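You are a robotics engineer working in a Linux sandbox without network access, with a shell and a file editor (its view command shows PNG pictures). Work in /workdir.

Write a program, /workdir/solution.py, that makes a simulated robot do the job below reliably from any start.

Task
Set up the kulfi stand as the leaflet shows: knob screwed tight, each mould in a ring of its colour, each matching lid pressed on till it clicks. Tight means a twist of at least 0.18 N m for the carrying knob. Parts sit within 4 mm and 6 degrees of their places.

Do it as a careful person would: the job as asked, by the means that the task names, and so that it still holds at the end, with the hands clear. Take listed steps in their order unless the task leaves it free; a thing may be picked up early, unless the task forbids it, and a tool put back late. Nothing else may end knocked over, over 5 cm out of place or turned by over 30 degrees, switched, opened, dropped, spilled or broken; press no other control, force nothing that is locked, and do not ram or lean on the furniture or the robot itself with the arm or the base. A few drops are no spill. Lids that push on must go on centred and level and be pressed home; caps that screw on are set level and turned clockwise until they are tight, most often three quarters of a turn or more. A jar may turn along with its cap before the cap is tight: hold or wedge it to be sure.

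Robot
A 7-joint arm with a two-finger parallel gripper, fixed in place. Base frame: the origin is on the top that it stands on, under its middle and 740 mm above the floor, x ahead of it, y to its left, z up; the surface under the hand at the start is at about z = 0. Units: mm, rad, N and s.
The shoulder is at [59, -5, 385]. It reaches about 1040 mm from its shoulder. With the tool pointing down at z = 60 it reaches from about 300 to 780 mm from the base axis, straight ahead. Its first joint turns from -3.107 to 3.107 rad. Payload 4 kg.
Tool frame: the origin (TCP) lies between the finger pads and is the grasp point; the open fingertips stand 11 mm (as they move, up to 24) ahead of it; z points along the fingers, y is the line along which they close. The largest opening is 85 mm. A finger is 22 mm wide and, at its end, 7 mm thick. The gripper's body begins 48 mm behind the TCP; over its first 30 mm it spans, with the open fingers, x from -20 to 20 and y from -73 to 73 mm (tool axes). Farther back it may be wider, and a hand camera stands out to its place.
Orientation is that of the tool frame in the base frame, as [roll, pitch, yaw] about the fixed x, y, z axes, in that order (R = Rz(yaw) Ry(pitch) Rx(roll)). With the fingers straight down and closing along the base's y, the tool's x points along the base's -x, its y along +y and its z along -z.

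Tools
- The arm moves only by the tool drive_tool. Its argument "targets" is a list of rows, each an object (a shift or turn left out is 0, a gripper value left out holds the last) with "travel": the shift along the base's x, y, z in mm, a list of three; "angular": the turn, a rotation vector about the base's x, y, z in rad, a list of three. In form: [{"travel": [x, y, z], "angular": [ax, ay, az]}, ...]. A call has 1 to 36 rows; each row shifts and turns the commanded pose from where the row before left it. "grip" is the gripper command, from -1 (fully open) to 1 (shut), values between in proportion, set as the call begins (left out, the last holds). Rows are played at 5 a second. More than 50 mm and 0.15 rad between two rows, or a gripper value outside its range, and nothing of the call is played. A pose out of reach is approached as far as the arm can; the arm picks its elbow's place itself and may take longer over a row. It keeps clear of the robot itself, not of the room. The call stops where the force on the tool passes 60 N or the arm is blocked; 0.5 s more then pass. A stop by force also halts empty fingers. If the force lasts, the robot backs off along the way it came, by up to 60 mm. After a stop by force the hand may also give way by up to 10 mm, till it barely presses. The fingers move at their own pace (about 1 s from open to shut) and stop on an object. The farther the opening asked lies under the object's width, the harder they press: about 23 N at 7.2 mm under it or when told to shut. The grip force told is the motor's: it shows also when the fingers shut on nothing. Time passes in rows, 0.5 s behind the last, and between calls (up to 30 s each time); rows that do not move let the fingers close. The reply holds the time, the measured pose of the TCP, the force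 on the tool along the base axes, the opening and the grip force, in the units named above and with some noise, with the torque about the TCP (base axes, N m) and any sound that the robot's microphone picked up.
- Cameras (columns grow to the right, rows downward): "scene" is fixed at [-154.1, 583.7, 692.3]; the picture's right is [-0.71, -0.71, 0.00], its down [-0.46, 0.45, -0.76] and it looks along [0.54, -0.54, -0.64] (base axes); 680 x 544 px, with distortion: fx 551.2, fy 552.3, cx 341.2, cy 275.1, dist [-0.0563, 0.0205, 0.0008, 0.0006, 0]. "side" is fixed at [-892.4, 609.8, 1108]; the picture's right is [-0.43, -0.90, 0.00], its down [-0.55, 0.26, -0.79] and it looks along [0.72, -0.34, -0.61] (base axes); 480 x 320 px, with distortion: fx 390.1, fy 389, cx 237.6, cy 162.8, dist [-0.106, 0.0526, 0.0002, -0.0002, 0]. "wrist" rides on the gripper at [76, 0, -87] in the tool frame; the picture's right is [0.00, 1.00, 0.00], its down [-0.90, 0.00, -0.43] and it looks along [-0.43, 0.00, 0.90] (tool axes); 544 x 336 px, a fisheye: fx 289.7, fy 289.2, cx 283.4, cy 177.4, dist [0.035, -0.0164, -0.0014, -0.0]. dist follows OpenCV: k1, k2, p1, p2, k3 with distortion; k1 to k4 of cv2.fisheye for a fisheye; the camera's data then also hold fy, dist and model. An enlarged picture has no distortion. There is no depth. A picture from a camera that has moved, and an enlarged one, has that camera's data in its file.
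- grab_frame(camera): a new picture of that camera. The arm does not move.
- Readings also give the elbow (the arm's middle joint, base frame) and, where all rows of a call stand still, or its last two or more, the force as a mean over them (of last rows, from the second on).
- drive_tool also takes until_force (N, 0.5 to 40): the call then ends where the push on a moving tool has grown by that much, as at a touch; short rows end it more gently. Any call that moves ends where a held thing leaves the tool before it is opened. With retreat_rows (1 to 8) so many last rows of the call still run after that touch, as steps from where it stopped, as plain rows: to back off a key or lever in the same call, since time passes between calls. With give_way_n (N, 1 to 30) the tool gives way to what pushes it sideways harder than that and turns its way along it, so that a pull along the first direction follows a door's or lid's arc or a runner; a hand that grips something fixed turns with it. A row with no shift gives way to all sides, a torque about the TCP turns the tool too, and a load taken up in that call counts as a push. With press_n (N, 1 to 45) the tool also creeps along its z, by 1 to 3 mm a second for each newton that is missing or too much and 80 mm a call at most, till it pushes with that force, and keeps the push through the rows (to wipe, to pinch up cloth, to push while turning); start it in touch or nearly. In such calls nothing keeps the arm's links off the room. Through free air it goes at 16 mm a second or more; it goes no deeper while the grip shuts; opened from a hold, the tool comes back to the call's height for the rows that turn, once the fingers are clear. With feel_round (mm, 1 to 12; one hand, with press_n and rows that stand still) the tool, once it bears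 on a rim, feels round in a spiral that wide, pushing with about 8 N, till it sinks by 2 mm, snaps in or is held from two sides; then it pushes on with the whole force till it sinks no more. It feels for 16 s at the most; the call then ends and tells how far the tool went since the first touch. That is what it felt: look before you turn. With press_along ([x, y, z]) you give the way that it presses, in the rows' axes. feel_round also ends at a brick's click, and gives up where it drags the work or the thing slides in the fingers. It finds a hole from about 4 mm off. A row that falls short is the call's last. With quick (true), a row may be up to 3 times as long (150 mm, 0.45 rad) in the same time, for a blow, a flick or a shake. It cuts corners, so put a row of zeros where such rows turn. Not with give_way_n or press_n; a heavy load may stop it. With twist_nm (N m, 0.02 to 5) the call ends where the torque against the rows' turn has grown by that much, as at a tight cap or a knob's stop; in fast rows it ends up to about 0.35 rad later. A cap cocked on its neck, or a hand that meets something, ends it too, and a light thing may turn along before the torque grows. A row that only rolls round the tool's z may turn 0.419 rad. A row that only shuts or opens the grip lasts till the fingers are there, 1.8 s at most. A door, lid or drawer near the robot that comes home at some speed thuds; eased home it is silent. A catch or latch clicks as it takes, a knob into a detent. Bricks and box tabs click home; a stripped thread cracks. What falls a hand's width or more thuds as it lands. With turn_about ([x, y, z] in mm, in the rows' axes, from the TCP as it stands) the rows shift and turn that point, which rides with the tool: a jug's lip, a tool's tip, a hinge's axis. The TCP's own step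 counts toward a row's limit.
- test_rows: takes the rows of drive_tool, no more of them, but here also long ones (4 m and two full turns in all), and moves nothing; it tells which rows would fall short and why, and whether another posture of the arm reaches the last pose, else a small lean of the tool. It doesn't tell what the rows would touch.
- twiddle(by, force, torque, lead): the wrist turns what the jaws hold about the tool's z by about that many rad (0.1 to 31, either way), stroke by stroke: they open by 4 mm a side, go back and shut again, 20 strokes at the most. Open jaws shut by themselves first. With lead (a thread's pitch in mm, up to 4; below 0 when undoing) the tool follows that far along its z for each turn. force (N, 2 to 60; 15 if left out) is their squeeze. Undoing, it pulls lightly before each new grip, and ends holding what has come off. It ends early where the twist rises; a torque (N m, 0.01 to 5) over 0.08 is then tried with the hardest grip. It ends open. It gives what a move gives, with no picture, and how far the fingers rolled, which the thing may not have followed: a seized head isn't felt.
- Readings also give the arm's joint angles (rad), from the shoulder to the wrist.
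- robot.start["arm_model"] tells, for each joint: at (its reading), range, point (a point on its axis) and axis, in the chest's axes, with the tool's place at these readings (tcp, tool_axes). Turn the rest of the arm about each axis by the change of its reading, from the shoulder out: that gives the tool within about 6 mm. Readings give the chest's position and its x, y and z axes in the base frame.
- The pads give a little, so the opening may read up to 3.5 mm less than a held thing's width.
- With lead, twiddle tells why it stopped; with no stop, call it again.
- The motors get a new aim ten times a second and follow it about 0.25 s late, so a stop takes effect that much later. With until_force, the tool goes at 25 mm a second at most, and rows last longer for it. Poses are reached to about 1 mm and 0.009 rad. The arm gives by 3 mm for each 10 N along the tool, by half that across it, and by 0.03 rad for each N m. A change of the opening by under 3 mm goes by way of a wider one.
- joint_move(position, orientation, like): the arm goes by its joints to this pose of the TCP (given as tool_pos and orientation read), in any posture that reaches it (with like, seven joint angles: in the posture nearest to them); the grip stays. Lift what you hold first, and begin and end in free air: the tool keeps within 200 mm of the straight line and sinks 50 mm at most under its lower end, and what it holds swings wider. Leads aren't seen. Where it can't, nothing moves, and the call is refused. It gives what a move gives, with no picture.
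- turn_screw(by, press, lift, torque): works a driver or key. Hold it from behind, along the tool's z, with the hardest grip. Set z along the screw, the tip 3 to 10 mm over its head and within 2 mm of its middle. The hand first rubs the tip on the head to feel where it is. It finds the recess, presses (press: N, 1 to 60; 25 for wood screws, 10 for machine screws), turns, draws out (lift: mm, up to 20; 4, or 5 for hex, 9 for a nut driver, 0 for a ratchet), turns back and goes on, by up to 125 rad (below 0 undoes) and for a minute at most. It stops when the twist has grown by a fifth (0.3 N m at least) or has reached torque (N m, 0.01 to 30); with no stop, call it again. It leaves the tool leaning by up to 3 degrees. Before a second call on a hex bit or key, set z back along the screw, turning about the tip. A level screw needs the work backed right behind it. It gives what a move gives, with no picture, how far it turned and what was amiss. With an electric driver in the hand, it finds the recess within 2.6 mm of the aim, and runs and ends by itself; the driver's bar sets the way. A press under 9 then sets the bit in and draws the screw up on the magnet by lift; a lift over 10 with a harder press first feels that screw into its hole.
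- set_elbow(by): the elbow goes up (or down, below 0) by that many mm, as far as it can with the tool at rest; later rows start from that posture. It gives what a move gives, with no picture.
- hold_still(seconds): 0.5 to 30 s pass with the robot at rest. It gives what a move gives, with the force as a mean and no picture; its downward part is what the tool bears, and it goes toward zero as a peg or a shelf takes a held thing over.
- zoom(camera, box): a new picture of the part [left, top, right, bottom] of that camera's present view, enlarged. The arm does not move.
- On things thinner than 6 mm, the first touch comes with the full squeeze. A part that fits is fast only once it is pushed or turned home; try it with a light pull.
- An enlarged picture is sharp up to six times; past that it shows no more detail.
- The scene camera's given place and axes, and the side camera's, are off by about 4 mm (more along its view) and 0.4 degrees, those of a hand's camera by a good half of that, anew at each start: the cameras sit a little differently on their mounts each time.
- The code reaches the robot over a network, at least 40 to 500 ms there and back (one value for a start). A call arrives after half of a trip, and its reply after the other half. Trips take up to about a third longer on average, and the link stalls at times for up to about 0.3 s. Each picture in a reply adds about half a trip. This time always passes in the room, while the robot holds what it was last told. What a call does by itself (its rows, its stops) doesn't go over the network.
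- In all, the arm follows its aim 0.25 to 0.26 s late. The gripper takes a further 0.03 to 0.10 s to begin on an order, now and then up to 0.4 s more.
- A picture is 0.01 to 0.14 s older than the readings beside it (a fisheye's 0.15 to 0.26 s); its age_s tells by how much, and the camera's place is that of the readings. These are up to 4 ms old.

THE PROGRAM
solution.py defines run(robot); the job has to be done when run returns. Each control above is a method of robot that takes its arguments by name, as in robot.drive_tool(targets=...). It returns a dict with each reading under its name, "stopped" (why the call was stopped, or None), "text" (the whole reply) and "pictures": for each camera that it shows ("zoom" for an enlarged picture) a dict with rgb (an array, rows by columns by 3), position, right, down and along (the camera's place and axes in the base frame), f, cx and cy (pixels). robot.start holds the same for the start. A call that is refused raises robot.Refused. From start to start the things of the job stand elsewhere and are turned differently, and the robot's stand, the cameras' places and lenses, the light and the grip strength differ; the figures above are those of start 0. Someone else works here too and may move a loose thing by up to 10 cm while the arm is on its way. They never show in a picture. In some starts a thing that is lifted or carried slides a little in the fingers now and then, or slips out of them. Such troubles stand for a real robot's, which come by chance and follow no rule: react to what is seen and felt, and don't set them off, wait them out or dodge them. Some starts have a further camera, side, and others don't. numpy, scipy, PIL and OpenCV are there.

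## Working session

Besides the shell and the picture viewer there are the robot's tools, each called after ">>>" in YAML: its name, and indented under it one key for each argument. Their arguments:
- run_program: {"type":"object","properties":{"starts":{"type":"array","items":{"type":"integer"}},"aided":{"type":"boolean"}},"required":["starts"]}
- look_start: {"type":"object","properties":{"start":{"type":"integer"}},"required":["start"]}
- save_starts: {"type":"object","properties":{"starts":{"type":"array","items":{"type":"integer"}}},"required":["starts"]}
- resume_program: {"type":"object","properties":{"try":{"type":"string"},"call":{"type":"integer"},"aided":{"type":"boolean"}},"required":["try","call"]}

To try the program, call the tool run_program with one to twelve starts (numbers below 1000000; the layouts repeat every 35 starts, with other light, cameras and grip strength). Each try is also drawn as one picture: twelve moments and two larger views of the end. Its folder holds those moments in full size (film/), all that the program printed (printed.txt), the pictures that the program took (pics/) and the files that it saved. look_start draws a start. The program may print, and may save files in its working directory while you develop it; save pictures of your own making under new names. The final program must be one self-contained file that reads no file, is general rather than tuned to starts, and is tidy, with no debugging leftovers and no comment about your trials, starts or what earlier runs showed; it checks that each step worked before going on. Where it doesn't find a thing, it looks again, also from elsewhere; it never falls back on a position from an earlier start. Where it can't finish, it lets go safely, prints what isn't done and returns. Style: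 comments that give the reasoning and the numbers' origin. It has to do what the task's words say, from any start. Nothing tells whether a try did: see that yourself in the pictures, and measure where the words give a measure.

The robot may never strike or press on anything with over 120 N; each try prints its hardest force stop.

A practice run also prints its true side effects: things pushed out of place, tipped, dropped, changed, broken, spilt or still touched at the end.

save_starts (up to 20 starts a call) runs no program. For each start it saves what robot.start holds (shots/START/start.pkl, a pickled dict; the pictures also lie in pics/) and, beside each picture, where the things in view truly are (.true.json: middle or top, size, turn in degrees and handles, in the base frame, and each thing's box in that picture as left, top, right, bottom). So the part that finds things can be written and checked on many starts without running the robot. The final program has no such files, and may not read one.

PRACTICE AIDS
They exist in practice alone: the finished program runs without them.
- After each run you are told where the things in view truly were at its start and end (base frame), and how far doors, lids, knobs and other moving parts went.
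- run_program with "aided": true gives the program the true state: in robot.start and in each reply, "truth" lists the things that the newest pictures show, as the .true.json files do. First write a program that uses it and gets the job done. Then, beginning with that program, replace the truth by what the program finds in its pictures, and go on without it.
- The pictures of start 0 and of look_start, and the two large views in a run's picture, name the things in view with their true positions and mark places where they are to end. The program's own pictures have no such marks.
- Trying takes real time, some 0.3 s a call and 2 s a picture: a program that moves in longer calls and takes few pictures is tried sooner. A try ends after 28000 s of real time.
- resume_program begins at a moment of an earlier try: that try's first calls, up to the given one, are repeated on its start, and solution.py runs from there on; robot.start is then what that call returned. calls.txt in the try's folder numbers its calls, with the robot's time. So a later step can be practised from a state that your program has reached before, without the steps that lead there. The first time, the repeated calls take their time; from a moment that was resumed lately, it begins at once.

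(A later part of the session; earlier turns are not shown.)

>>> run_program:
  starts: [19,28,0,5,14,27]
  aided: true

```text
start 19: the program ran to its end; ended at 1254 s after 589 calls; force stops 0; side effects: ch pillar0 tipped; ch pillar0 was pushed out of place; ch bridge was pushed out of place; ch leaflet was pushed out of place; picture: runs/031_start19/film.png
truly, at the start (base frame, mm): kulfi stand middle [470.0, -64.0, 44.0], turned -45.0 degrees; spacer tube middle [791.0, 98.0, 18.0], turned -52.0 degrees; ring rack middle [316.0, 121.0, 15.0], turned -17.0 degrees; kulfi mould middle [754.0, -95.0, 40.0], turned 119.0 degrees; kulfi mould middle [645.0, -130.0, 40.0], turned 4.0 degrees; kulfi mould middle [704.0, -287.0, 40.0], turned 50.0 degrees; kulfi mould middle [817.0, -150.0, 40.0], turned 72.0 degrees; kulfi mould middle [678.0, -25.0, 40.0], turned -117.0 degrees; kulfi mould middle [510.0, 79.0, 40.0], turned 126.0 degrees; carrying knob middle [581.0, 43.0, 29.0], turned 150.0 degrees; mould lid middle [527.0, -219.0, 7.0], turned -6.0 degrees; mould lid middle [582.0, -287.0, 7.0], turned -31.0 degrees; mould lid middle [705.0, -196.0, 7.0], turned -126.0 degrees; mould lid middle [401.0, -369.0, 7.0], turned 92.0 degrees; mould lid middle [412.0, -182.0, 7.0], turned -136.0 degrees; mould lid middle [759.0, 30.0, 7.0], turned -82.0 degrees
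truly, at the end (base frame, mm): kulfi stand middle [470.0, -64.0, 44.0], turned -45.0 degrees; spacer tube middle [469.0, -64.0, 25.0], turned -67.0 degrees; ring rack middle [470.0, -64.0, 58.0], turned -45.0 degrees; kulfi mould middle [427.0, -19.0, 47.0], turned 49.0 degrees; kulfi mould middle [529.0, -48.0, 47.0], turned -13.0 degrees; kulfi mould middle [486.0, -4.0, 47.0], turned 5.0 degrees; kulfi mould middle [514.0, -107.0, 47.0], turned 41.0 degrees; kulfi mould middle [411.0, -80.0, 47.0], turned 17.0 degrees; kulfi mould middle [454.0, -122.0, 47.0], turned 129.0 degrees; carrying knob middle [470.0, -63.0, 101.0], turned 135.0 degrees; mould lid middle [427.0, -19.0, 84.0], turned 106.0 degrees; mould lid middle [411.0, -80.0, 84.0], turned -90.0 degrees; mould lid middle [454.0, -123.0, 84.0], turned -66.0 degrees; mould lid middle [514.0, -107.0, 84.0], turned 36.0 degrees; mould lid middle [529.0, -48.0, 84.0], turned -5.0 degrees; mould lid middle [486.0, -4.0, 84.0], turned 73.0 degrees
the white spacer is not where it was #30
the white spacer is not near [173. 298.] #56
there is no clear way #205
there is no clear way #207
the yellow mould did not go home #418
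the stand is set up #589

start 28: the program ran to its end; ended at 805 s after 390 calls; force stops 0; side effects: none; picture: runs/031_start28/film.png
truly, at the start (base frame, mm): kulfi stand middle [404.0, -47.0, 44.0], turned -45.0 degrees; spacer tube middle [464.0, 81.0, 18.0], turned 54.0 degrees; ring rack middle [303.0, 157.0, 15.0], turned -22.0 degrees; kulfi mould middle [460.0, -209.0, 40.0], turned 30.0 degrees; kulfi mould middle [826.0, -63.0, 40.0], turned -121.0 degrees; kulfi mould middle [651.0, 71.0, 40.0], turned 163.0 degrees; kulfi mould middle [581.0, -213.0, 40.0], turned -71.0 degrees; kulfi mould middle [663.0, -136.0, 40.0], turned 164.0 degrees; kulfi mould middle [706.0, -60.0, 40.0], turned -112.0 degrees; carrying knob middle [519.0, -129.0, 29.0], turned -44.0 degrees; mould lid middle [232.0, -40.0, 7.0], turned 136.0 degrees; mould lid middle [431.0, -291.0, 7.0], turned -164.0 degrees; mould lid middle [609.0, -302.0, 7.0], turned -118.0 degrees; mould lid middle [258.0, -194.0, 7.0], turned -119.0 degrees; mould lid middle [576.0, -23.0, 7.0], turned 83.0 degrees; mould lid middle [743.0, -174.0, 7.0], turned 60.0 degrees
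truly, at the end (base frame, mm): kulfi stand middle [406.0, -47.0, 44.0], turned -46.0 degrees; spacer tube middle [405.0, -46.0, 25.0], turned 54.0 degrees; ring rack middle [405.0, -47.0, 58.0], turned -47.0 degrees; kulfi mould middle [447.0, -91.0, 47.0], turned 67.0 degrees; kulfi mould middle [467.0, -33.0, 47.0], turned 163.0 degrees; kulfi mould middle [423.0, 12.0, 47.0], turned 113.0 degrees; kulfi mould middle [363.0, -2.0, 47.0], turned -63.0 degrees; kulfi mould middle [344.0, -62.0, 47.0], turned 163.0 degrees; kulfi mould middle [387.0, -106.0, 47.0], turned -89.0 degrees; carrying knob middle [405.0, -47.0, 101.0], turned -64.0 degrees; mould lid middle [447.0, -91.0, 84.0], turned 136.0 degrees; mould lid middle [344.0, -62.0, 84.0], turned -137.0 degrees; mould lid middle [423.0, 12.0, 84.0], turned 137.0 degrees; mould lid middle [363.0, -2.0, 84.0], turned -86.0 degrees; mould lid middle [467.0, -33.0, 84.0], turned 142.0 degrees; mould lid middle [387.0, -106.0, 84.0], turned -93.0 degrees
the green lid is not between the fingers #315
the stand is set up #390

start 0: the program ran to its end; ended at 670 s after 370 calls; force stops 0; side effects: none; picture: runs/031_start0/film.png
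truly, at the start (base frame, mm): kulfi stand middle [361.0, 56.0, 44.0], turned -45.0 degrees; spacer tube middle [523.0, 41.0, 18.0], turned 34.0 degrees; ring rack middle [166.0, 212.0, 15.0], turned -24.0 degrees; kulfi mould middle [363.0, -128.0, 40.0], turned 169.0 degrees; kulfi mould middle [611.0, 68.0, 40.0], turned -64.0 degrees; kulfi mould middle [677.0, 148.0, 40.0], turned -36.0 degrees; kulfi mould middle [742.0, 112.0, 40.0], turned -164.0 degrees; kulfi mould middle [723.0, -75.0, 40.0], turned 180.0 degrees; kulfi mould middle [589.0, -16.0, 40.0], turned -132.0 degrees; carrying knob middle [315.0, 351.0, 29.0], turned 73.0 degrees; mould lid middle [450.0, -54.0, 7.0], turned -62.0 degrees; mould lid middle [517.0, -104.0, 7.0], turned 72.0 degrees; mould lid middle [564.0, -180.0, 7.0], turned 92.0 degrees; mould lid middle [373.0, -276.0, 7.0], turned -172.0 degrees; mould lid middle [202.0, -25.0, 7.0], turned 175.0 degrees; mould lid middle [455.0, 192.0, 7.0], turned -15.0 degrees
truly, at the end (base frame, mm): kulfi stand middle [358.0, 56.0, 44.0], turned -45.0 degrees; spacer tube middle [357.0, 57.0, 25.0], turned 32.0 degrees; ring rack middle [358.0, 57.0, 58.0], turned -45.0 degrees; kulfi mould middle [402.0, 12.0, 47.0], turned -173.0 degrees; kulfi mould middle [417.0, 72.0, 47.0], turned -5.0 degrees; kulfi mould middle [343.0, -3.0, 47.0], turned 25.0 degrees; kulfi mould middle [314.0, 100.0, 47.0], turned 133.0 degrees; kulfi mould middle [299.0, 41.0, 47.0], turned 32.0 degrees; kulfi mould middle [374.0, 117.0, 47.0], turned -132.0 degrees; carrying knob middle [358.0, 57.0, 101.0], turned 60.0 degrees; mould lid middle [402.0, 12.0, 84.0], turned -44.0 degrees; mould lid middle [299.0, 41.0, 84.0], turned -13.0 degrees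; mould lid middle [343.0, -3.0, 84.0], turned -106.0 degrees; mould lid middle [314.0, 100.0, 84.0], turned -109.0 degrees; mould lid middle [417.0, 72.0, 84.0], turned 174.0 degrees; mould lid middle [374.0, 117.0, 84.0], turned -87.0 degrees
there is no clear way #358
the stand is set up #370

start 5: the program ran to its end; ended at 2922 s after 1159 calls; force stops 0; side effects: none; picture: runs/031_start5/film.png
truly, at the start (base frame, mm): kulfi stand middle [396.0, 21.0, 44.0], turned -45.0 degrees; spacer tube middle [593.0, 24.0, 18.0], turned -160.0 degrees; ring rack middle [207.0, 176.0, 15.0], turned -40.0 degrees; kulfi mould middle [528.0, -114.0, 40.0], turned 140.0 degrees; kulfi mould middle [529.0, -227.0, 40.0], turned 8.0 degrees; kulfi mould middle [381.0, 255.0, 40.0], turned 141.0 degrees; kulfi mould middle [298.0, -188.0, 40.0], turned 91.0 degrees; kulfi mould middle [710.0, -87.0, 40.0], turned -138.0 degrees; kulfi mould middle [641.0, -28.0, 40.0], turned 33.0 degrees; carrying knob middle [538.0, 57.0, 29.0], turned -138.0 degrees; mould lid middle [352.0, -109.0, 7.0], turned -43.0 degrees; mould lid middle [435.0, -285.0, 7.0], turned -68.0 degrees; mould lid middle [660.0, -159.0, 7.0], turned 83.0 degrees; mould lid middle [628.0, -237.0, 7.0], turned -33.0 degrees; mould lid middle [717.0, 51.0, 7.0], turned -99.0 degrees; mould lid middle [562.0, -52.0, 7.0], turned -47.0 degrees
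truly, at the end (base frame, mm): kulfi stand middle [398.0, 21.0, 44.0], turned -44.0 degrees; spacer tube middle [397.0, 22.0, 25.0], turned -153.0 degrees; ring rack middle [398.0, 21.0, 58.0], turned -45.0 degrees; kulfi mould middle [443.0, -22.0, 47.0], turned 166.0 degrees; kulfi mould middle [338.0, 4.0, 47.0], turned 148.0 degrees; kulfi mould middle [381.0, -39.0, 47.0], turned 87.0 degrees; kulfi mould middle [353.0, 65.0, 47.0], turned 89.0 degrees; kulfi mould middle [456.0, 38.0, 47.0], turned -178.0 degrees; kulfi mould middle [414.0, 81.0, 47.0], turned 41.0 degrees; carrying knob middle [397.0, 21.0, 101.0], turned -155.0 degrees; mould lid middle [353.0, 65.0, 84.0], turned -10.0 degrees; mould lid middle [456.0, 38.0, 84.0], turned -131.0 degrees; mould lid middle [413.0, 81.0, 84.0], turned 111.0 degrees; mould lid middle [628.0, -237.0, 7.0], turned -33.0 degrees; mould lid middle [225.0, -337.0, 7.0], turned 6.0 degrees; mould lid middle [381.0, -39.0, 84.0], turned 88.0 degrees
the white spacer is not between the fingers #34
the white spacer is not where it was #39
stopped in row 12: the held thing left the tool; the commanded pose is now the measured one #388
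the yellow lid was dropped #389
the yellow lid is not near [394. -64.] #415
the yellow lid is not near [388. -38.] #441
not done: lid, lid #1159

start 14: the program ran to its end; ended at 703 s after 410 calls; force stops 0; side effects: none; picture: runs/031_start14/film.png
truly, at the start (base frame, mm): kulfi stand middle [465.0, -23.0, 44.0], turned -39.0 degrees; spacer tube middle [356.0, -197.0, 18.0], turned 68.0 degrees; ring rack middle [335.0, 177.0, 15.0], turned 75.0 degrees; kulfi mould middle [733.0, -112.0, 40.0], turned 50.0 degrees; kulfi mould middle [813.0, -137.0, 40.0], turned -178.0 degrees; kulfi mould middle [796.0, -34.0, 40.0], turned 173.0 degrees; kulfi mould middle [407.0, -330.0, 40.0], turned 79.0 degrees; kulfi mould middle [554.0, 91.0, 40.0], turned 47.0 degrees; kulfi mould middle [645.0, 31.0, 40.0], turned -32.0 degrees; carrying knob middle [378.0, -127.0, 29.0], turned 62.0 degrees; mould lid middle [646.0, -304.0, 7.0], turned -42.0 degrees; mould lid middle [692.0, -53.0, 7.0], turned 147.0 degrees; mould lid middle [585.0, -140.0, 7.0], turned 0.0 degrees; mould lid middle [556.0, -404.0, 7.0], turned -119.0 degrees; mould lid middle [453.0, -211.0, 7.0], turned -7.0 degrees; mould lid middle [672.0, -207.0, 7.0], turned -70.0 degrees
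truly, at the end (base frame, mm): kulfi stand middle [464.0, -25.0, 44.0], turned -40.0 degrees; spacer tube middle [464.0, -24.0, 25.0], turned 52.0 degrees; ring rack middle [464.0, -24.0, 58.0], turned 79.0 degrees; kulfi mould middle [475.0, 37.0, 47.0], turned 48.0 degrees; kulfi mould middle [510.0, -64.0, 47.0], turned 153.0 degrees; kulfi mould middle [521.0, -4.0, 47.0], turned 25.0 degrees; kulfi mould middle [453.0, -84.0, 47.0], turned 125.0 degrees; kulfi mould middle [417.0, 15.0, 47.0], turned 48.0 degrees; kulfi mould middle [405.0, -45.0, 47.0], turned -90.0 degrees; carrying knob middle [463.0, -25.0, 101.0], turned 49.0 degrees; mould lid middle [453.0, -84.0, 84.0], turned -27.0 degrees; mould lid middle [510.0, -64.0, 84.0], turned -29.0 degrees; mould lid middle [521.0, -4.0, 84.0], turned 127.0 degrees; mould lid middle [475.0, 37.0, 84.0], turned 38.0 degrees; mould lid middle [417.0, 15.0, 84.0], turned 112.0 degrees; mould lid middle [405.0, -45.0, 84.0], turned -157.0 degrees
stopped in row 14: the held thing left the tool; the commanded pose is now the measured one #376
the green lid was dropped #377
the stand is set up #410

start 27: the program ran to its end; ended at 637 s after 360 calls; force stops 0; side effects: none; picture: runs/031_start27/film.png
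truly, at the start (base frame, mm): kulfi stand middle [441.0, -160.0, 44.0], turned -43.0 degrees; spacer tube middle [277.0, -275.0, 18.0], turned 94.0 degrees; ring rack middle [315.0, 78.0, 15.0], turned -24.0 degrees; kulfi mould middle [544.0, -59.0, 40.0], turned -173.0 degrees; kulfi mould middle [589.0, -112.0, 40.0], turned -55.0 degrees; kulfi mould middle [751.0, -114.0, 40.0], turned -106.0 degrees; kulfi mould middle [640.0, -202.0, 40.0], turned -137.0 degrees; kulfi mould middle [814.0, -78.0, 40.0], turned -43.0 degrees; kulfi mould middle [716.0, -217.0, 40.0], turned 131.0 degrees; carrying knob middle [516.0, 21.0, 29.0], turned 50.0 degrees; mould lid middle [357.0, -345.0, 7.0], turned -104.0 degrees; mould lid middle [488.0, -438.0, 7.0], turned -51.0 degrees; mould lid middle [565.0, -379.0, 7.0], turned -136.0 degrees; mould lid middle [525.0, -318.0, 7.0], turned 102.0 degrees; mould lid middle [309.0, -212.0, 7.0], turned -40.0 degrees; mould lid middle [672.0, -381.0, 7.0], turned -30.0 degrees
truly, at the end (base frame, mm): kulfi stand middle [441.0, -160.0, 44.0], turned -43.0 degrees; spacer tube middle [441.0, -159.0, 25.0], turned 92.0 degrees; ring rack middle [440.0, -159.0, 58.0], turned -43.0 degrees; kulfi mould middle [486.0, -202.0, 47.0], turned -153.0 degrees; kulfi mould middle [380.0, -178.0, 47.0], turned -102.0 degrees; kulfi mould middle [426.0, -220.0, 47.0], turned -98.0 degrees; kulfi mould middle [395.0, -117.0, 47.0], turned -85.0 degrees; kulfi mould middle [499.0, -141.0, 47.0], turned -46.0 degrees; kulfi mould middle [455.0, -99.0, 47.0], turned 83.0 degrees; carrying knob middle [441.0, -159.0, 101.0], turned 32.0 degrees; mould lid middle [395.0, -117.0, 84.0], turned -164.0 degrees; mould lid middle [499.0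, -141.0, 84.0], turned 6.0 degrees; mould lid middle [455.0, -99.0, 84.0], turned -158.0 degrees; mould lid middle [486.0, -202.0, 84.0], turned 96.0 degrees; mould lid middle [380.0, -178.0, 84.0], turned -74.0 degrees; mould lid middle [426.0, -220.0, 84.0], turned 54.0 degrees
the stand is set up #360
```

View /workdir/runs/031_start19/film.png

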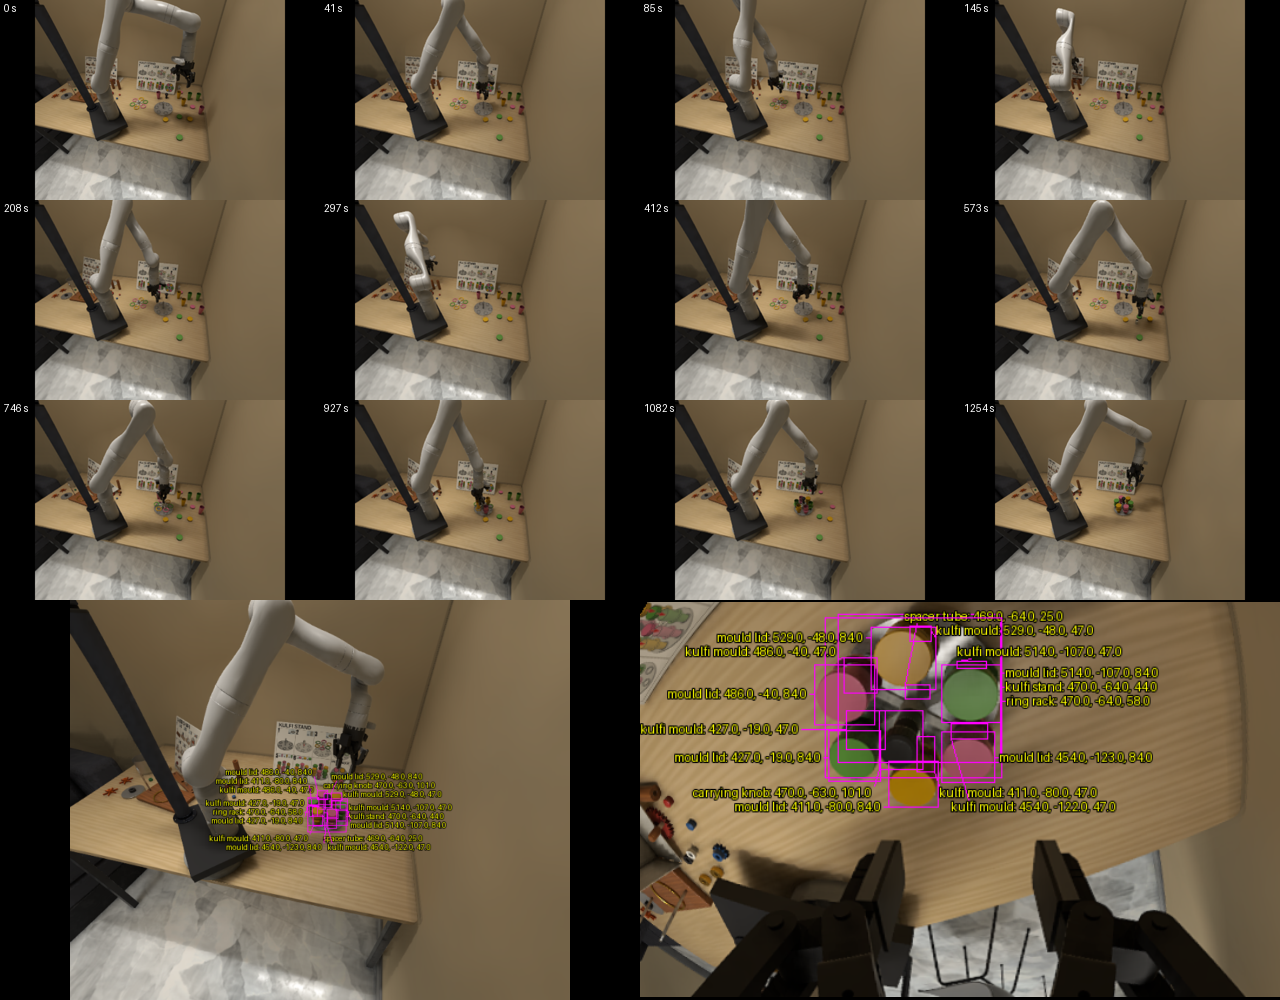

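```bash
cd /workdir && cat tmp/lg.sh; grep -v '^#' runs/031_start19/log.txt | grep -v recognise | cut -c1-260 | sed -n 1,90p
```

```text
#!/bin/bash
# lg.sh run from to [width]: compact log between call numbers
awk -v a=$2 -v b=$3 '/^#[0-9]+ /{n=substr($1,2)+0} n>=a&&n<=b' /workdir/runs/$1/log.txt | grep -v recognise | sed -e 's/drive_tool //' -e "s/{'camera': 'wrist'.*//" -e "s/'turn_about': \[[^]]*\], //" -e "s/\('grip': -\?[01]\.[0-9][0-9]\)[0-9]*/\1/" -e "s/'d': \[0.0, 0.0, 0.0\]//" -e "s/'//g" -e "s/ q \[[^]]*\]//" -e "s/; the commanded pose is now the measured one//" | cut -c1-${4:-200}
   leaflet? [532 192   0] 42.3 1.87 -> [535.47 190.15   0.  ] 42.8 print 0.0446
   leaflet? [512 492   0] -35.6 1.14 -> [513.29 492.54   0.  ] -36.1 print 0.0090
   leaflet? [908 172   0] 121.7 1.10 -> [906.56 173.47   0.  ] 121.3 print -0.0001
   leaflet? [ 128 -272    0] -133.5 1.09 -> [ 133.71 -269.05    0.  ] -134.7 print 0.0001
   leaflet? [788  92   0] 106.1 1.07 -> [785.57  88.5    0.  ] 104.1 print 0.0077
   stand [465.61 -58.68   0.  ] 15.6 0.44 truth [-4.4, 5.3, -0.5, 0.6]
leaflet [531.08 191.82   0.  ] 43.42006674828369 stand [465.61 -58.68   0.  ]
   stand [466.03 -60.44   0.  ] 15.1 0.76 truth [-4.0, 3.6, -0.5, 0.1]
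   stand [473.49 -61.07   0.  ] 15.1 0.68 truth [3.5, 2.9, -0.5, 0.1]
   stand [471.   -67.95   0.  ] 15.3 0.68 truth [1.0, -3.9, -0.5, 0.3]
   calibrate? [-0.2  -0.44 -0.    1.38  1.7  -0.31] [-5.58  4.8   1.21] 0.9882246376811594
   calibrate? [-0.22 -0.44 -0.    1.36  1.74 -0.21] [-5.28  4.77  1.68] 0.6757246376811594
   calibrate? [-0.22 -0.43 -0.    1.34  1.78 -0.2 ] [-5.16  4.82  1.61] 0.6902173913043478
calibrate [ 0.    0.    0.    1.38  1.7  -0.31] [-5.58  4.8   1.21] 0.9882246376811594 [-0.0, 0.4, -0.5, 0.3]
found 16 15 [(-44, 751, 9999), (45, 755, 9999), (135, 411, 9999)]
   errors [('stand', [-0.0, 0.4]), ('white spacer', [-617.8, 199.8]), ('rack', [0.6, 0.6]), ('black knob', [0.2, 1.1]), ('pink mould', [0.5, 0.8]), ('pink mould', [1.7, -0.3]), ('yellow mould', [1.9, 0.3]), ('yellow mould', [2.3, 0.3]), ('green mould', [2.5, 0
pick white spacer [173.2 297.8   0. ] merit 26.8 [173.2  297.8   42.13  -1.15   0.     0.  ]
   by edges [-0.72 -1.17  0.  ] 0.2692307692307692
TROUBLE the white spacer is not where it was
     stained [313. 128.  18.] 1.30 | [ 87. 322.  18.] 1.29 | [295. 610.  12.] 1.18 | [253. 572.  12.] 1.10 | [143. 614.  12.] 1.05 | [171. 588.  12.] 1.05 | [111. 250.  18.] 0.99 | [185. 626.  12.] 0.91 | [215. 524.  18.] 0.84 | [341. 140.  12.] 0.83 | [321. 1
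search white spacer [173.2 297.8   0. ]
     guesses [320. 126.  14.] [-0.8 -0.5 -0. ] 0.45 33 | [317. 126.  12.] [ 0.6 -0.8  0. ] 0.41 24 | [318. 126.  15.] [-0.6 -0.8 -0.1] 0.39 16 | [318. 126.  18.] [-0.   0.1  1. ] 0.36 8 |
   close [313.2 127.8  18. ] (array([319.79, 125.96,  14.05]), array([-0.84, -0.54, -0.02]), '0.45', ([-471.2, 28.0, -4.0], {'centre': [791.0, 98.0, 18.0], 'yaw': -52.0, 'tilt': 0, 'foot_top_z': [0.0, 36.0]}))
     guesses [ 85. 315.  15.] [-0.5  0.8 -0.2] 0.29 -14 | [ 86. 315.  13.] [-0.6  0.8 -0. ] 0.25 -27 | [ 86. 314.  11.] [-0.   1.  -0.1] 0.24 -29 | [ 86. 314.  12.] [-0.9  0.4 -0.1] 0.22 -35 |
   close [ 87.2 321.8  18. ] (array([ 85.27, 314.84,  14.98]), array([-0.5 ,  0.84, -0.21]), '0.29', ([-705.7, 216.8, -3.0], {'centre': [791.0, 98.0, 18.0], 'yaw': -52.0, 'tilt': 0, 'foot_top_z': [0.0, 36.0]}))
     guesses [297. 614.  15.] [-0.8 -0.6  0. ] 0.32 -3 | [296. 613.  22.] [ 0.   0.2 -1. ] 0.31 -4 | [297. 613.  21.] [-0.1 -0.2  1. ] 0.27 -23 | [299. 612.  13.] [-0.1 -1.   0.1] 0.23 -34 |
   close [295.2 609.8  12. ] (array([297.46, 613.66,  14.76]), array([-0.79, -0.61,  0.04]), '0.32', ([-493.5, 515.7, -3.2], {'centre': [791.0, 98.0, 18.0], 'yaw': -52.0, 'tilt': 0, 'foot_top_z': [0.0, 36.0]}))
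TROUBLE the white spacer is not near [173. 298.]
     stained [ 87. 322.  18.] 1.30 | [261. 530.  12.] 1.25 | [327. 546.  12.] 1.21 | [313. 128.  18.] 1.11 | [381. 600.  12.] 1.05 | [111. 250.  18.] 0.95 | [243. 556.  18.] 0.93 | [319. 630.  12.] 0.85 | [199. 632.  12.] 0.84 | [341. 140.  12.] 0.84 | [251. 5
search white spacer [182.94 306.25   0.  ]
     guesses [265. 532.  14.] [ 0.7  0.7 -0.2] 0.38 14 | [265. 533.  11.] [-0.   1.   0.1] 0.35 6 | [265. 532.  16.] [-0. -0.  1.] 0.32 -4 | [266. 534.  12.] [-0.9  0.5  0.1] 0.32 -4 |
   close [260.94 530.25  12.  ] (array([265.19, 532.16,  14.1 ]), array([ 0.69,  0.69, -0.21]), '0.38', ([-525.8, 434.2, -3.9], {'centre': [791.0, 98.0, 18.0], 'yaw': -52.0, 'tilt': 0, 'foot_top_z': [0.0, 36.0]}))
     guesses [325. 552.  16.] [ 0.7 -0.7 -0.2] 0.26 -22 | [324. 551.  13.] [ 0.7 -0.6 -0.2] 0.21 -37 | [325. 552.  16.] [-0.7  0.7  0.2] 0.13 -70 | [325. 553.  12.] [ 0.4 -0.9  0. ] 0.10 -75 |
   close [326.94 546.25  12.  ] (array([324.5 , 551.99,  15.98]), array([ 0.69, -0.68, -0.23]), '0.26', ([-466.5, 454.0, -2.0], {'centre': [791.0, 98.0, 18.0], 'yaw': -52.0, 'tilt': 0, 'foot_top_z': [0.0, 36.0]}))
     guesses [378. 599.  14.] [ 1.  -0.1 -0.2] 0.03 -92 | [378. 599.  11.] [ 0.8  0.6 -0. ] 0.00 -98 | [378. 599.  17.] [0. 0. 1.] 0.01 -99 | [378. 600.  11.] [-0.5  0.9 -0. ] 0.01 -102 |
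   close [380.94 600.25  12.  ] (array([378.3 , 599.27,  13.5 ]), array([ 0.98, -0.13, -0.15]), '0.03', ([-412.7, 501.3, -4.5], {'centre': [791.0, 98.0, 18.0], 'yaw': -52.0, 'tilt': 0, 'foot_top_z': [0.0, 36.0]}))
TROUBLE the white spacer is not near [183. 306.]
   stand [469.83 -63.04   0.  ] 15.0 0.67 truth [-0.2, 1.0, -0.5, -0.0]
     stained [319. 119.  18.] 1.39 | [399. -41.  12.] 1.00 | [447.   7.  12.] 0.97 | [515.  -5.  12.] 0.93 | [ 415. -109.   12.] 0.92 | [525. -75.  12.] 0.91 | [ 485. -119.   12.] 0.90 | [431. -35. 106.] 0.90 | [119. 233.  18.] 0.89 | [457. -79.  67.] 0.89 | [
search white spacer [388.69  29.35   0.  ]
     guesses [401. -36.  20.] [-0.2 -0.9 -0.2] 0.31 -6 | [401. -38.  16.] [ 0.8  0.5 -0.1] 0.28 -15 | [401. -37.  20.] [0.2 0.9 0.2] 0.27 -20 | [401. -36.  15.] [-0.5 -0.8 -0.1] 0.25 -24 |
   close [398.69 -40.65  12.  ] (array([400.84, -36.3 ,  19.51]), array([-0.22, -0.95, -0.24]), '0.31', ([-390.2, -134.3, 1.5], {'centre': [791.0, 98.0, 18.0], 'yaw': -52.0, 'tilt': 0, 'foot_top_z': [0.0, 36.0]}))
     guesses [446.  -3.  81.] [ 0.8 -0.6  0. ] 0.25 -25 | [446.  -4.  83.] [-0.9  0.5 -0.1] 0.24 -27 | [446.  -4.  85.] [-0.9  0.5 -0.1] 0.23 -30 | [446.  -4.  84.] [ 0.9 -0.5  0.1] 0.23 -33 |
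   close [446.69   7.35  12.  ] (array([446.45,  -2.98,  80.81]), array([ 0.82, -0.56,  0.03]), '0.25', ([-344.6, -101.0, 62.8], {'centre': [791.0, 98.0, 18.0], 'yaw': -52.0, 'tilt': 0, 'foot_top_z': [0.0, 36.0]}))
     guesses [405. -59.  63.] [-0.   0.1  1. ] 0.30 -12 | [407. -60.  60.] [-0.5 -0.8 -0.3] 0.28 -15 | [406. -59.  56.] [-0.4 -0.9  0. ] 0.26 -23 | [407. -61.  56.] [-0.9 -0.5 -0. ] 0.24 -28 |
   close [396.69 -64.65  12.  ] (array([405.44, -58.57,  62.77]), array([-0.01,  0.12,  0.99]), '0.30', ([-385.6, -156.6, 44.8], {'centre': [791.0, 98.0, 18.0], 'yaw': -52.0, 'tilt': 0, 'foot_top_z': [0.0, 36.0]}))
TROUBLE the white spacer is not near [389.  29.]
     stained [252. 596.  12.] 1.14 | [216. 564.  12.] 1.09 | [156. 530.  12.] 1.04 | [200. 586.  12.] 0.92 | [180. 476.  12.] 0.91 | [270. 586.  18.] 0.91 | [104. 332.  18.] 0.89 | [224. 618.  12.] 0.88 | [178. 316.  18.] 0.87 | [166. 502.  12.] 0.81 | [104. 3
search white spacer [433.65 568.15   0.  ]
     guesses [249. 597.  17.] [ 0.5 -0.9 -0.2] 0.30 -10 | [246. 596.  16.] [-0.9 -0.4 -0.2] 0.27 -18 | [248. 598.  17.] [-0.5  0.9  0. ] 0.13 -66 | [247. 597.  18.] [ 0.9 -0.3 -0.2] 0.10 -69 |
   close [251.65 596.15  12.  ] (array([248.95, 596.58,  17.1 ]), array([ 0.49, -0.85, -0.19]), '0.30', ([-542.0, 498.6, -0.9], {'centre': [791.0, 98.0, 18.0], 'yaw': -52.0, 'tilt': 0, 'foot_top_z': [0.0, 36.0]}))
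     guesses [207. 565.  17.] [-0.3  0.9 -0. ] 0.12 -70 | [207. 566.  20.] [1.  0.  0.2] 0.12 -72 | [206. 566.  16.] [ 1.  -0.1  0.1] 0.11 -73 | [207. 566.  19.] [-1.   0.  -0.2] 0.07 -79 |
   close [215.65 564.15  12.  ] (array([207.  , 565.2 ,  16.84]), array([-0.33,  0.94, -0.  ]), '0.12', ([-584.0, 467.2, -1.2], {'centre': [791.0, 98.0, 18.0], 'yaw': -52.0, 'tilt': 0, 'foot_top_z': [0.0, 36.0]}))
   close [155.65 530.15  12.  ] None
TROUBLE the white spacer is not near [434. 568.]
     stained [443.  10.  25.] 1.15 | [415. -14.  12.] 0.92 | [537. -14.  25.] 0.87 | [429. -44.  25.] 0.83 | [515.   4. 100.] 0.82 | [459. -42.  61.] 0.81 | [487.  -8.  12.] 0.80 | [551. -64.  12.] 0.77 | [473. -72.  61.] 0.72 | [501.  34.  61.] 0.72 | [447. -
search white spacer [689.18 257.93   0.  ]
     guesses [473.  37. 141.] [ 0.4 -0.6 -0.7] 0.30 -3 | [474.  37. 132.] [-0.6  0.8  0.1] 0.29 -9 | [475.  39. 132.] [-0.9  0.5  0.1] 0.28 -10 | [475.  38. 141.] [-0.3  0.6  0.7] 0.21 -14 |
   close [459.18  27.93  18.  ] (array([473.46,  37.31, 140.76]), array([ 0.45, -0.59, -0.68]), '0.30', ([-317.5, -60.7, 122.8], {'centre': [791.0, 98.0, 18.0], 'yaw': -52.0, 'tilt': 0, 'foot_top_z': [0.0, 36.0]}))
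     guesses [428. -17.  13.] [-1.  -0.1 -0. ] 0.38 14 | [428. -17.  13.] [-1.  -0.1 -0.1] 0.37 12 | [429. -17.  12.] [-0.9  0.5 -0. ] 0.33 -1 | [428. -17.  13.] [1.  0.1 0. ] 0.30 -11 |
   close [415.18 -14.07  12.  ] (array([428.46, -17.34,  12.93]), array([-1.  , -0.07, -0.03]), '0.38', ([-362.5, -115.3, -5.1], {'centre': [791.0, 98.0, 18.0], 'yaw': -52.0, 'tilt': 0, 'foot_top_z': [0.0, 36.0]}))
     guesses [480.  29.  57.] [-0.1 -1.  -0.2] 0.29 -13 | [480.  30.  55.] [-0.1 -1.  -0.2] 0.22 -34 | [478.  28.  55.] [ 0.6 -0.8  0. ] 0.19 -46 | [479.  29.  54.] [ 0.8 -0.6 -0.1] 0.17 -52 |
   close [479.18  37.93  61.  ] (array([479.88,  29.32,  57.43]), array([-0.13, -0.97, -0.2 ]), '0.29', ([-311.1, -68.7, 39.4], {'centre': [791.0, 98.0, 18.0], 'yaw': -52.0, 'tilt': 0, 'foot_top_z': [0.0, 36.0]}))
TROUBLE the white spacer is not near [689. 258.]
     stained [ 429. -106.   12.] 1.08 | [ 413. -128.   19.] 1.07 | [ 481. -140.   12.] 1.04 | [  87. -246.   12.] 0.94 | [ 437. -144.   18.] 0.92 | [481.  28.  61.] 0.92 | [ 213. -432.   12.] 0.91 | [ 165. -480.   12.] 0.90 | [451. -28. 100.] 0.90 | [ 187. -45
search white spacer [ 235.25 -279.62    0.  ]
     guesses [ 430. -105.   18.] [-0.5  0.8 -0.1] 0.29 -14 | [ 430. -106.   18.] [ 0.9 -0.5 -0. ] 0.23 -33 | [ 429. -105.   17.] [ 0.5 -0.8  0.1] 0.21 -40 | [ 430. -105.   22.] [-0.3 -0.9 -0.2] 0.20 -41 |
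   close [ 429.25 -105.62   12.  ] (array([ 429.89, -104.59,   17.59]), array([-0.55,  0.83, -0.09]), '0.29', ([-361.1, -202.6, -0.4], {'centre': [791.0, 98.0, 18.0], 'yaw': -52.0, 'tilt': 0, 'foot_top_z': [0.0, 36.0]}))
     guesses [ 413. -127.   33.] [-0.7 -0.7 -0.2] 0.30 -11 | [ 413. -126.   29.] [-0.5 -0.8 -0.1] 0.22 -33 | [ 414. -127.   28.] [-1.  0.  0.] 0.22 -36 | [ 413. -127.   27.] [-0.9  0.5  0. ] 0.21 -39 |
   close [ 413.25 -127.62   19.  ] (array([ 412.74, -126.61,   33.03]), array([-0.69, -0.68, -0.24]), '0.30', ([-378.3, -224.6, 15.0], {'centre': [791.0, 98.0, 18.0], 'yaw': -52.0, 'tilt': 0, 'foot_top_z': [0.0, 36.0]}))
     guesses [ 478. -133.   31.] [ 0.2 -1.  -0.1] 0.39 17 | [ 480. -133.   30.] [ 0.2 -1.  -0.1] 0.39 17 | [ 479. -132.   28.] [-0.  -1.  -0.1] 0.34 1 | [ 478. -133.   32.] [-0.2  1.   0.1] 0.29 -13 |
   close [ 481.25 -139.62   12.  ] (array([ 478.19, -133.43,   30.89]), array([ 0.18, -0.98, -0.13]), '0.39', ([-312.8, -231.4, 12.9], {'centre': [791.0, 98.0, 18.0], 'yaw': -52.0, 'tilt': 0, 'foot_top_z': [0.0, 36.0]}))
TROUBLE the white spacer is not near [ 235. -280.]
     stained [791.  98.  18.] 1.70 | [791. 120.  12.] 0.98 | [519. -80. 106.] 0.96 | [531. -18.  12.] 0.94 | [467.  -0.  19.] 0.91 | [505. -30.  61.] 0.85 | [ 515. -112.   67.] 0.83 | [ 489. -118.   12.] 0.83 | [531. -58. 100.] 0.80 | [ 427. -118.   12.] 0.78 
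search white spacer [ 724.93 -142.38    0.  ]
     guesses [791.  98.  18.] [0. 0. 1.] 0.84 117 | [791.  98.  18.] [0. 0. 1.] 0.83 116 | [791.  98.  19.] [ 0.  0. -1.] 0.72 62 | [790.  98.  11.] [ 0.9  0.5 -0.1] 0.25 -14 |
   close [790.93  97.62  18.  ] (array([790.59,  98.13,  18.35]), array([0.01, 0.  , 1.  ]), '0.84', ([-0.4, 0.1, 0.4], {'centre': [791.0, 98.0, 18.0], 'yaw': -52.0, 'tilt': 0, 'foot_top_z': [0.0, 36.0]}))
pick white spacer [790.67  98.17   0.  ] merit -39.2 [789.72  91.38  40.36  -0.65  -0.24   0.45]
TROUBLE there is no clear way
pick white spacer [790.67  98.17   0.  ] merit -44.0 [789.77  90.72  39.97  -1.18  -0.48   0.3 ]
TROUBLE there is no clear way
pick white spacer [790.67  98.17   0.  ] merit -51.8 [789.72  91.38  40.36  -0.65  -0.24   0.45]
TROUBLE there is no clear way
pick white spacer [790.67  98.17   0.  ] merit -54.5 [789.24  89.79  39.29  -1.04  -0.48   0.45]
TROUBLE there is no clear way
pick white spacer [790.67  98.17   0.  ] merit -63.0 [789.77  90.72  39.97  -1.18  -0.48   0.3 ]
TROUBLE there is no clear way
pick white spacer [790.67  98.17   0.  ] merit -65.8 [789.72  91.38  40.36  -0.65  -0.24   0.45]
TROUBLE there is no clear way
pick white spacer [790.67  98.17   0.  ] merit -72.4 [789.06  88.85  38.82  -1.18  -0.6    0.45]
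```

```bash
cd /workdir && grep -v '^#' runs/031_start19/log.txt | grep -v recognise | cut -c1-200 | sed -n 90,125p; grep recognise runs/031_start19/log.txt | head -30; grep -n 'leant\|stopped in\|touch' runs/031_start19/log.txt | cut -c1-220 | head -8
```

```text
pick white spacer [790.67  98.17   0.  ] merit -72.4 [789.06  88.85  38.82  -1.18  -0.6    0.45]
TROUBLE there is no clear way
pick white spacer [790.67  98.17   0.  ] merit -78.0 [789.72  91.38  40.36  -0.65  -0.24   0.45]
TROUBLE there is no clear way
pick white spacer [790.67  98.17   0.  ] merit -79.8 [789.43  89.56  39.14  -1.31  -0.6    0.3 ]
TROUBLE there is no clear way
pick white spacer [790.67  98.17   0.  ] merit -84.6 [788.01  87.19  37.37   1.7    0.84  -0.45]
   by edges [-0.32  0.28  0.  ] 0.6875
place None None merit -inf None
set down white spacer 0.0 6 [ 465.2  -252.21    0.  ] 1.3606065769821045 [ 465.38 -261.45   43.55    1.41    0.84    0.  ]
   stand [470.05 -64.64   0.  ] 15.2 0.64 truth [0.0, -0.6, -0.5, 0.2]
     stained [ 468. -255.   18.] 1.45 | [ 492. -137.   12.] 1.05 | [540. -93.  12.] 1.01 | [ 426. -127.   12.] 0.97 | [ 430. -107.   12.] 0.97 | [ 296. -443.   12.] 0.96 | [522. -83.  12.] 0.96 | [514
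search white spacer [ 466.06 -253.01   -2.09]
     guesses [ 468. -255.   18.] [-0.  0.  1.] 0.79 162 | [ 468. -255.   18.] [-0.  0.  1.] 0.79 160 | [ 468. -255.   19.] [ 0.  0. -1.] 0.81 118 | [ 467. -255.   10.] [ 1.   0.1 -0. ] 0.24 -30 |
   close [ 468.06 -255.01   18.  ] (array([ 467.6 , -254.93,   18.13]), array([-0.01,  0.  ,  1.  ]), '0.79', ([0.6, 0.1, 0.1], {'centre': [467.0, -255.0, 18.0], 'yaw': -69.0, 'tilt': 0, 'foot_top_z':
pick white spacer [ 467.58 -254.91    0.  ] merit 27.4 [ 467.58 -254.91   42.13    1.27    0.      0.  ]
   seen green lid [ 527.29 -218.51    0.  ] shift 0.4 err [0.3, 0.5, -0.5]
   seen white spacer [ 467.73 -254.01    0.  ] shift 0.9 err [0.7, 1.0, 0.0]
   seen yellow lid [ 411.57 -181.51    0.  ] shift 0.9 err [-0.4, 0.5, -0.5]
   seen yellow lid [ 582.03 -286.08    0.  ] shift 1.1 err [0.0, 0.9, -0.5]
   seen green lid [ 400.89 -368.63    0.  ] shift 1.2 err [-0.1, 0.4, -0.5]
place white spacer [470.05 -64.64   7.  ] merit 20.8 [470.21 -64.09  49.3    1.28   0.     0.  ]
   held white spacer moved [-0.4   0.49 -0.  ] axis [-0.01  0.    0.  ] 0.83 err [0.7, 0.1, -0.0]
   stand [469.69 -63.53   0.  ] 15.3 0.97 truth [-0.3, 0.5, -0.5, 0.3]
   inserted -0.3 
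   stand [469.71 -63.49   0.  ] 15.3 0.93 truth [-0.3, 0.5, -0.5, 0.3]
   fitted white spacer [-0.46 -0.05 -0.08] [-0.  0.] 0.94 err [0.3, 0.5, -0.1]
   done white spacer clicked False truth ([0.3, 0.5, -0.1], {'centre': [469.0, -64.0, 25.0], 'yaw': -67.0, 'tilt': 0, 'foot_top_z': [7.0, 43.0]})
pick rack [316.56 121.62   0.  ] merit 27.4 [316.56 121.62  35.01   1.23   0.     0.  ]
   seen rack [316.36 122.48   0.  ] shift 0.9 err [0.4, 1.5, 0.0, 0.4]
place rack [469.71 -63.49  43.  ] merit 23.7 [469.41 -63.76  78.3    0.74   0.     0.  ]
   held rack moved [-0.29 -0.1   0.03] axis [0.02 0.01 0.  ] 0.69 err [1.3, 1.2, 0.3, -0.0]
   stand [470.08 -63.07   0.  ] 15.3 0.68 truth [0.1, 0.9, -0.5, 0.3]
   inserted 0.1 
   stand [470.16 -63.79   0.  ] 15.3 0.73 truth [0.2, 0.2, -0.5, 0.3]
   fitted rack [ 0.16 -0.21 -0.32] [-0.  0.] 0.75 err [0.3, 0.0, -0.3, 0.3]
     recognise yellow lid [ 580.96 -285.91    0.  ] 0.58 [-0.28  0.1  -1.08] 6
     recognise green mould [ 819.47 -149.46    0.  ] 0.54 [-1.09 -0.58 -0.53] 2
     recognise yellow lid [ 412.51 -181.52    0.  ] 0.71 [-0.15  0.1  -0.67] 6
     recognise yellow mould [679.94 -24.66   0.  ] 0.47 [-1.05  0.17 -1.14] 3
     recognise pink mould [ 705.71 -287.28    0.  ] 0.56 [-0.74  0.51  0.48] 3
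     recognise pink mould [510.48  79.77   0.  ] 0.49 [-0.99  0.59  0.4 ] 3
     recognise yellow mould [ 647.3  -129.73    0.  ] 0.48 [-0.96  0.16 -0.96] 3
     recognise black knob [581.18  44.06   0.  ] 0.71 [-0.81 -0.13  0.25] 3
     recognise green lid [ 527.68 -218.72    0.  ] 0.84 [-0.32 -0.52 -0.41] 6
     recognise black spacer [ 59.14 357.87   0.  ] 0.39 [-0.82 -0.03  0.11] 1
     recognise green mould [756.65 -95.27   0.  ] 0.63 [-1.15 -0.6  -0.52] 3
     recognise green lid [ 400.68 -369.78    0.  ] 0.73 [-0.33 -0.53 -0.45] 5
     recognise pink lid [757.98  31.39   0.  ] 0.83 [0.01 0.43 0.45] 5
     recognise pink lid [ 704.62 -196.1     0.  ] 0.79 [0.   0.42 0.44] 5
     recognise white spacer [792.33  97.23   0.  ] 0.56 [ 0.09 -0.09  0.15] 1
     recognise knob [150.45 550.04   0.  ] 0.37 [-0.61  0.27 -0.26] 2
     recognise knob [211.86 486.92   0.  ] 0.37 [-0.68  0.25 -0.17] 2
     recognise white spacer [173.2 297.8   0. ] 0.34 [-0.17 -0.04  0.12] 2
     recognise black lid [ 77.9  731.46   0.  ] 0.36 [-0.31 -0.02  0.16] 1
     recognise mould [ 36.13 265.32   0.  ] 0.39 [-0.87  0.18 -0.14] 1
     recognise lid [ 90.2  520.38   0.  ] 0.35 [-0.63  0.23 -0.08] 2
     recognise black mould [123.73 650.51   0.  ] 0.33 [-0.37 -0.05  0.14] 1
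     recognise mould [-135.43   75.5     0.  ] 0.40 [0. 0. 0.] 1
     recognise knob [ 71.3  276.08   0.  ] 0.36 [0. 0. 0.] 1
     recognise knob [-159.17 -113.21    0.  ] 0.33 [0. 0. 0.] 1
     recognise knob [ 48.41 567.8    0.  ] 0.40 [-0.71  0.19 -0.12] 1
     recognise spacer [-27.87 322.18   0.  ] 0.58 [-0.32  0.22 -0.18] 1
     recognise lid [ 813.79 -115.24    0.  ] 0.46 [-0.04 -0.    0.  ] 2
     recognise knob [ -3.49 304.87   0.  ] 0.47 [-0.05  0.3  -0.31] 1
     recognise black spacer [116.76 247.34   0.  ] 0.37 [-0.56 -0.4   0.41] 1
369:#232 drive_tool {'until_force': 3, 'n': 2, 'd': [0.0, 0.0, -45.0]} t 546.3 [466.3, -262.5, 35.4] F [0.2, 0.7, 1.1] Mz -0.03 w 24.1 q [-1.2  1.4 -0.6  1.1 -0.   1.3  2.3] stopped in row 2: the force on the tool change
417:#260 drive_tool {'until_force': 4, 'n': 4, 'd': [0.0, 0.0, -88.4]} t 603.8 [469.6, -62.1, 49.0] F [0.6, 0.1, 1.5] Mz 0.01 w 23.6 q [-0.3  0.9 -0.2  2.   0.5  0.4  0.9] stopped in row 4: the force on the tool changed 
442:#275 drive_tool {'until_force': 4, 'n': 3, 'd': [0.0, 0.0, -53.1]} t 630.9 [470.2, -64.2, 78.4] F [-0.5, 1.6, 0.5] Mz 0.02 w 25.5 q [-0.3  0.8 -0.2  2.   0.3  0.4  0.6] stopped in row 3: the force on the tool changed
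477:#290 drive_tool {'until_force': 4, 'n': 1, 'd': [0.0, 0.0, -15.0]} t 654.7 [471.1, -63.5, 140.6] F [-0.5, 0.0, 1.5] Mz 0.0 w 30.0 q [-0.2  0.7 -0.1  2.   0.1  0.5  0.3] stopped in row 1: the force on the tool changed
554:#355 drive_tool {'twist_nm': 0.12, 'turn_about': [0.06213229813198495, -0.5180040316203929, -13.160978119787359], 'n': 36, 'd': [0.0, 0.0, -0.7]} t 799.5 [469.7, -63.5, 132.9] F [-0.1, -0.8, -0.7] Mz -0.07 w 29.9 q [
598:#384 drive_tool {'until_force': 4, 'n': 3, 'd': [0.0, 0.0, -50.4]} t 856.0 [453.8, -123.4, 90.9] F [-0.1, 0.5, 0.5] Mz -0.01 w 39.7 q [ 0.1  0.9  0.7  2.  -0.9  0.6 -0.8] stopped in row 3: the force on the tool chang
632:#399 drive_tool {'until_force': 4, 'n': 3, 'd': [0.0, 0.0, -50.7]} t 882.5 [528.1, -47.2, 91.3] F [-0.8, -0.4, 0.7] Mz 0.02 w 39.2 q [ 0.4  1.   0.8  1.8 -0.9  0.8 -1.4] stopped in row 3: the force on the tool change
672:#418 drive_tool {'until_force': 4, 'n': 3, 'd': [0.0, 0.0, -51.3]} t 915.8 [408.9, -79.3, 86.2] F [0.2, -0.2, 1.7] Mz 0.0 w 38.5 q [-0.1  0.7  0.2  2.2 -0.4  0.3  0.4] stopped in row 3: the force on the tool changed 
```

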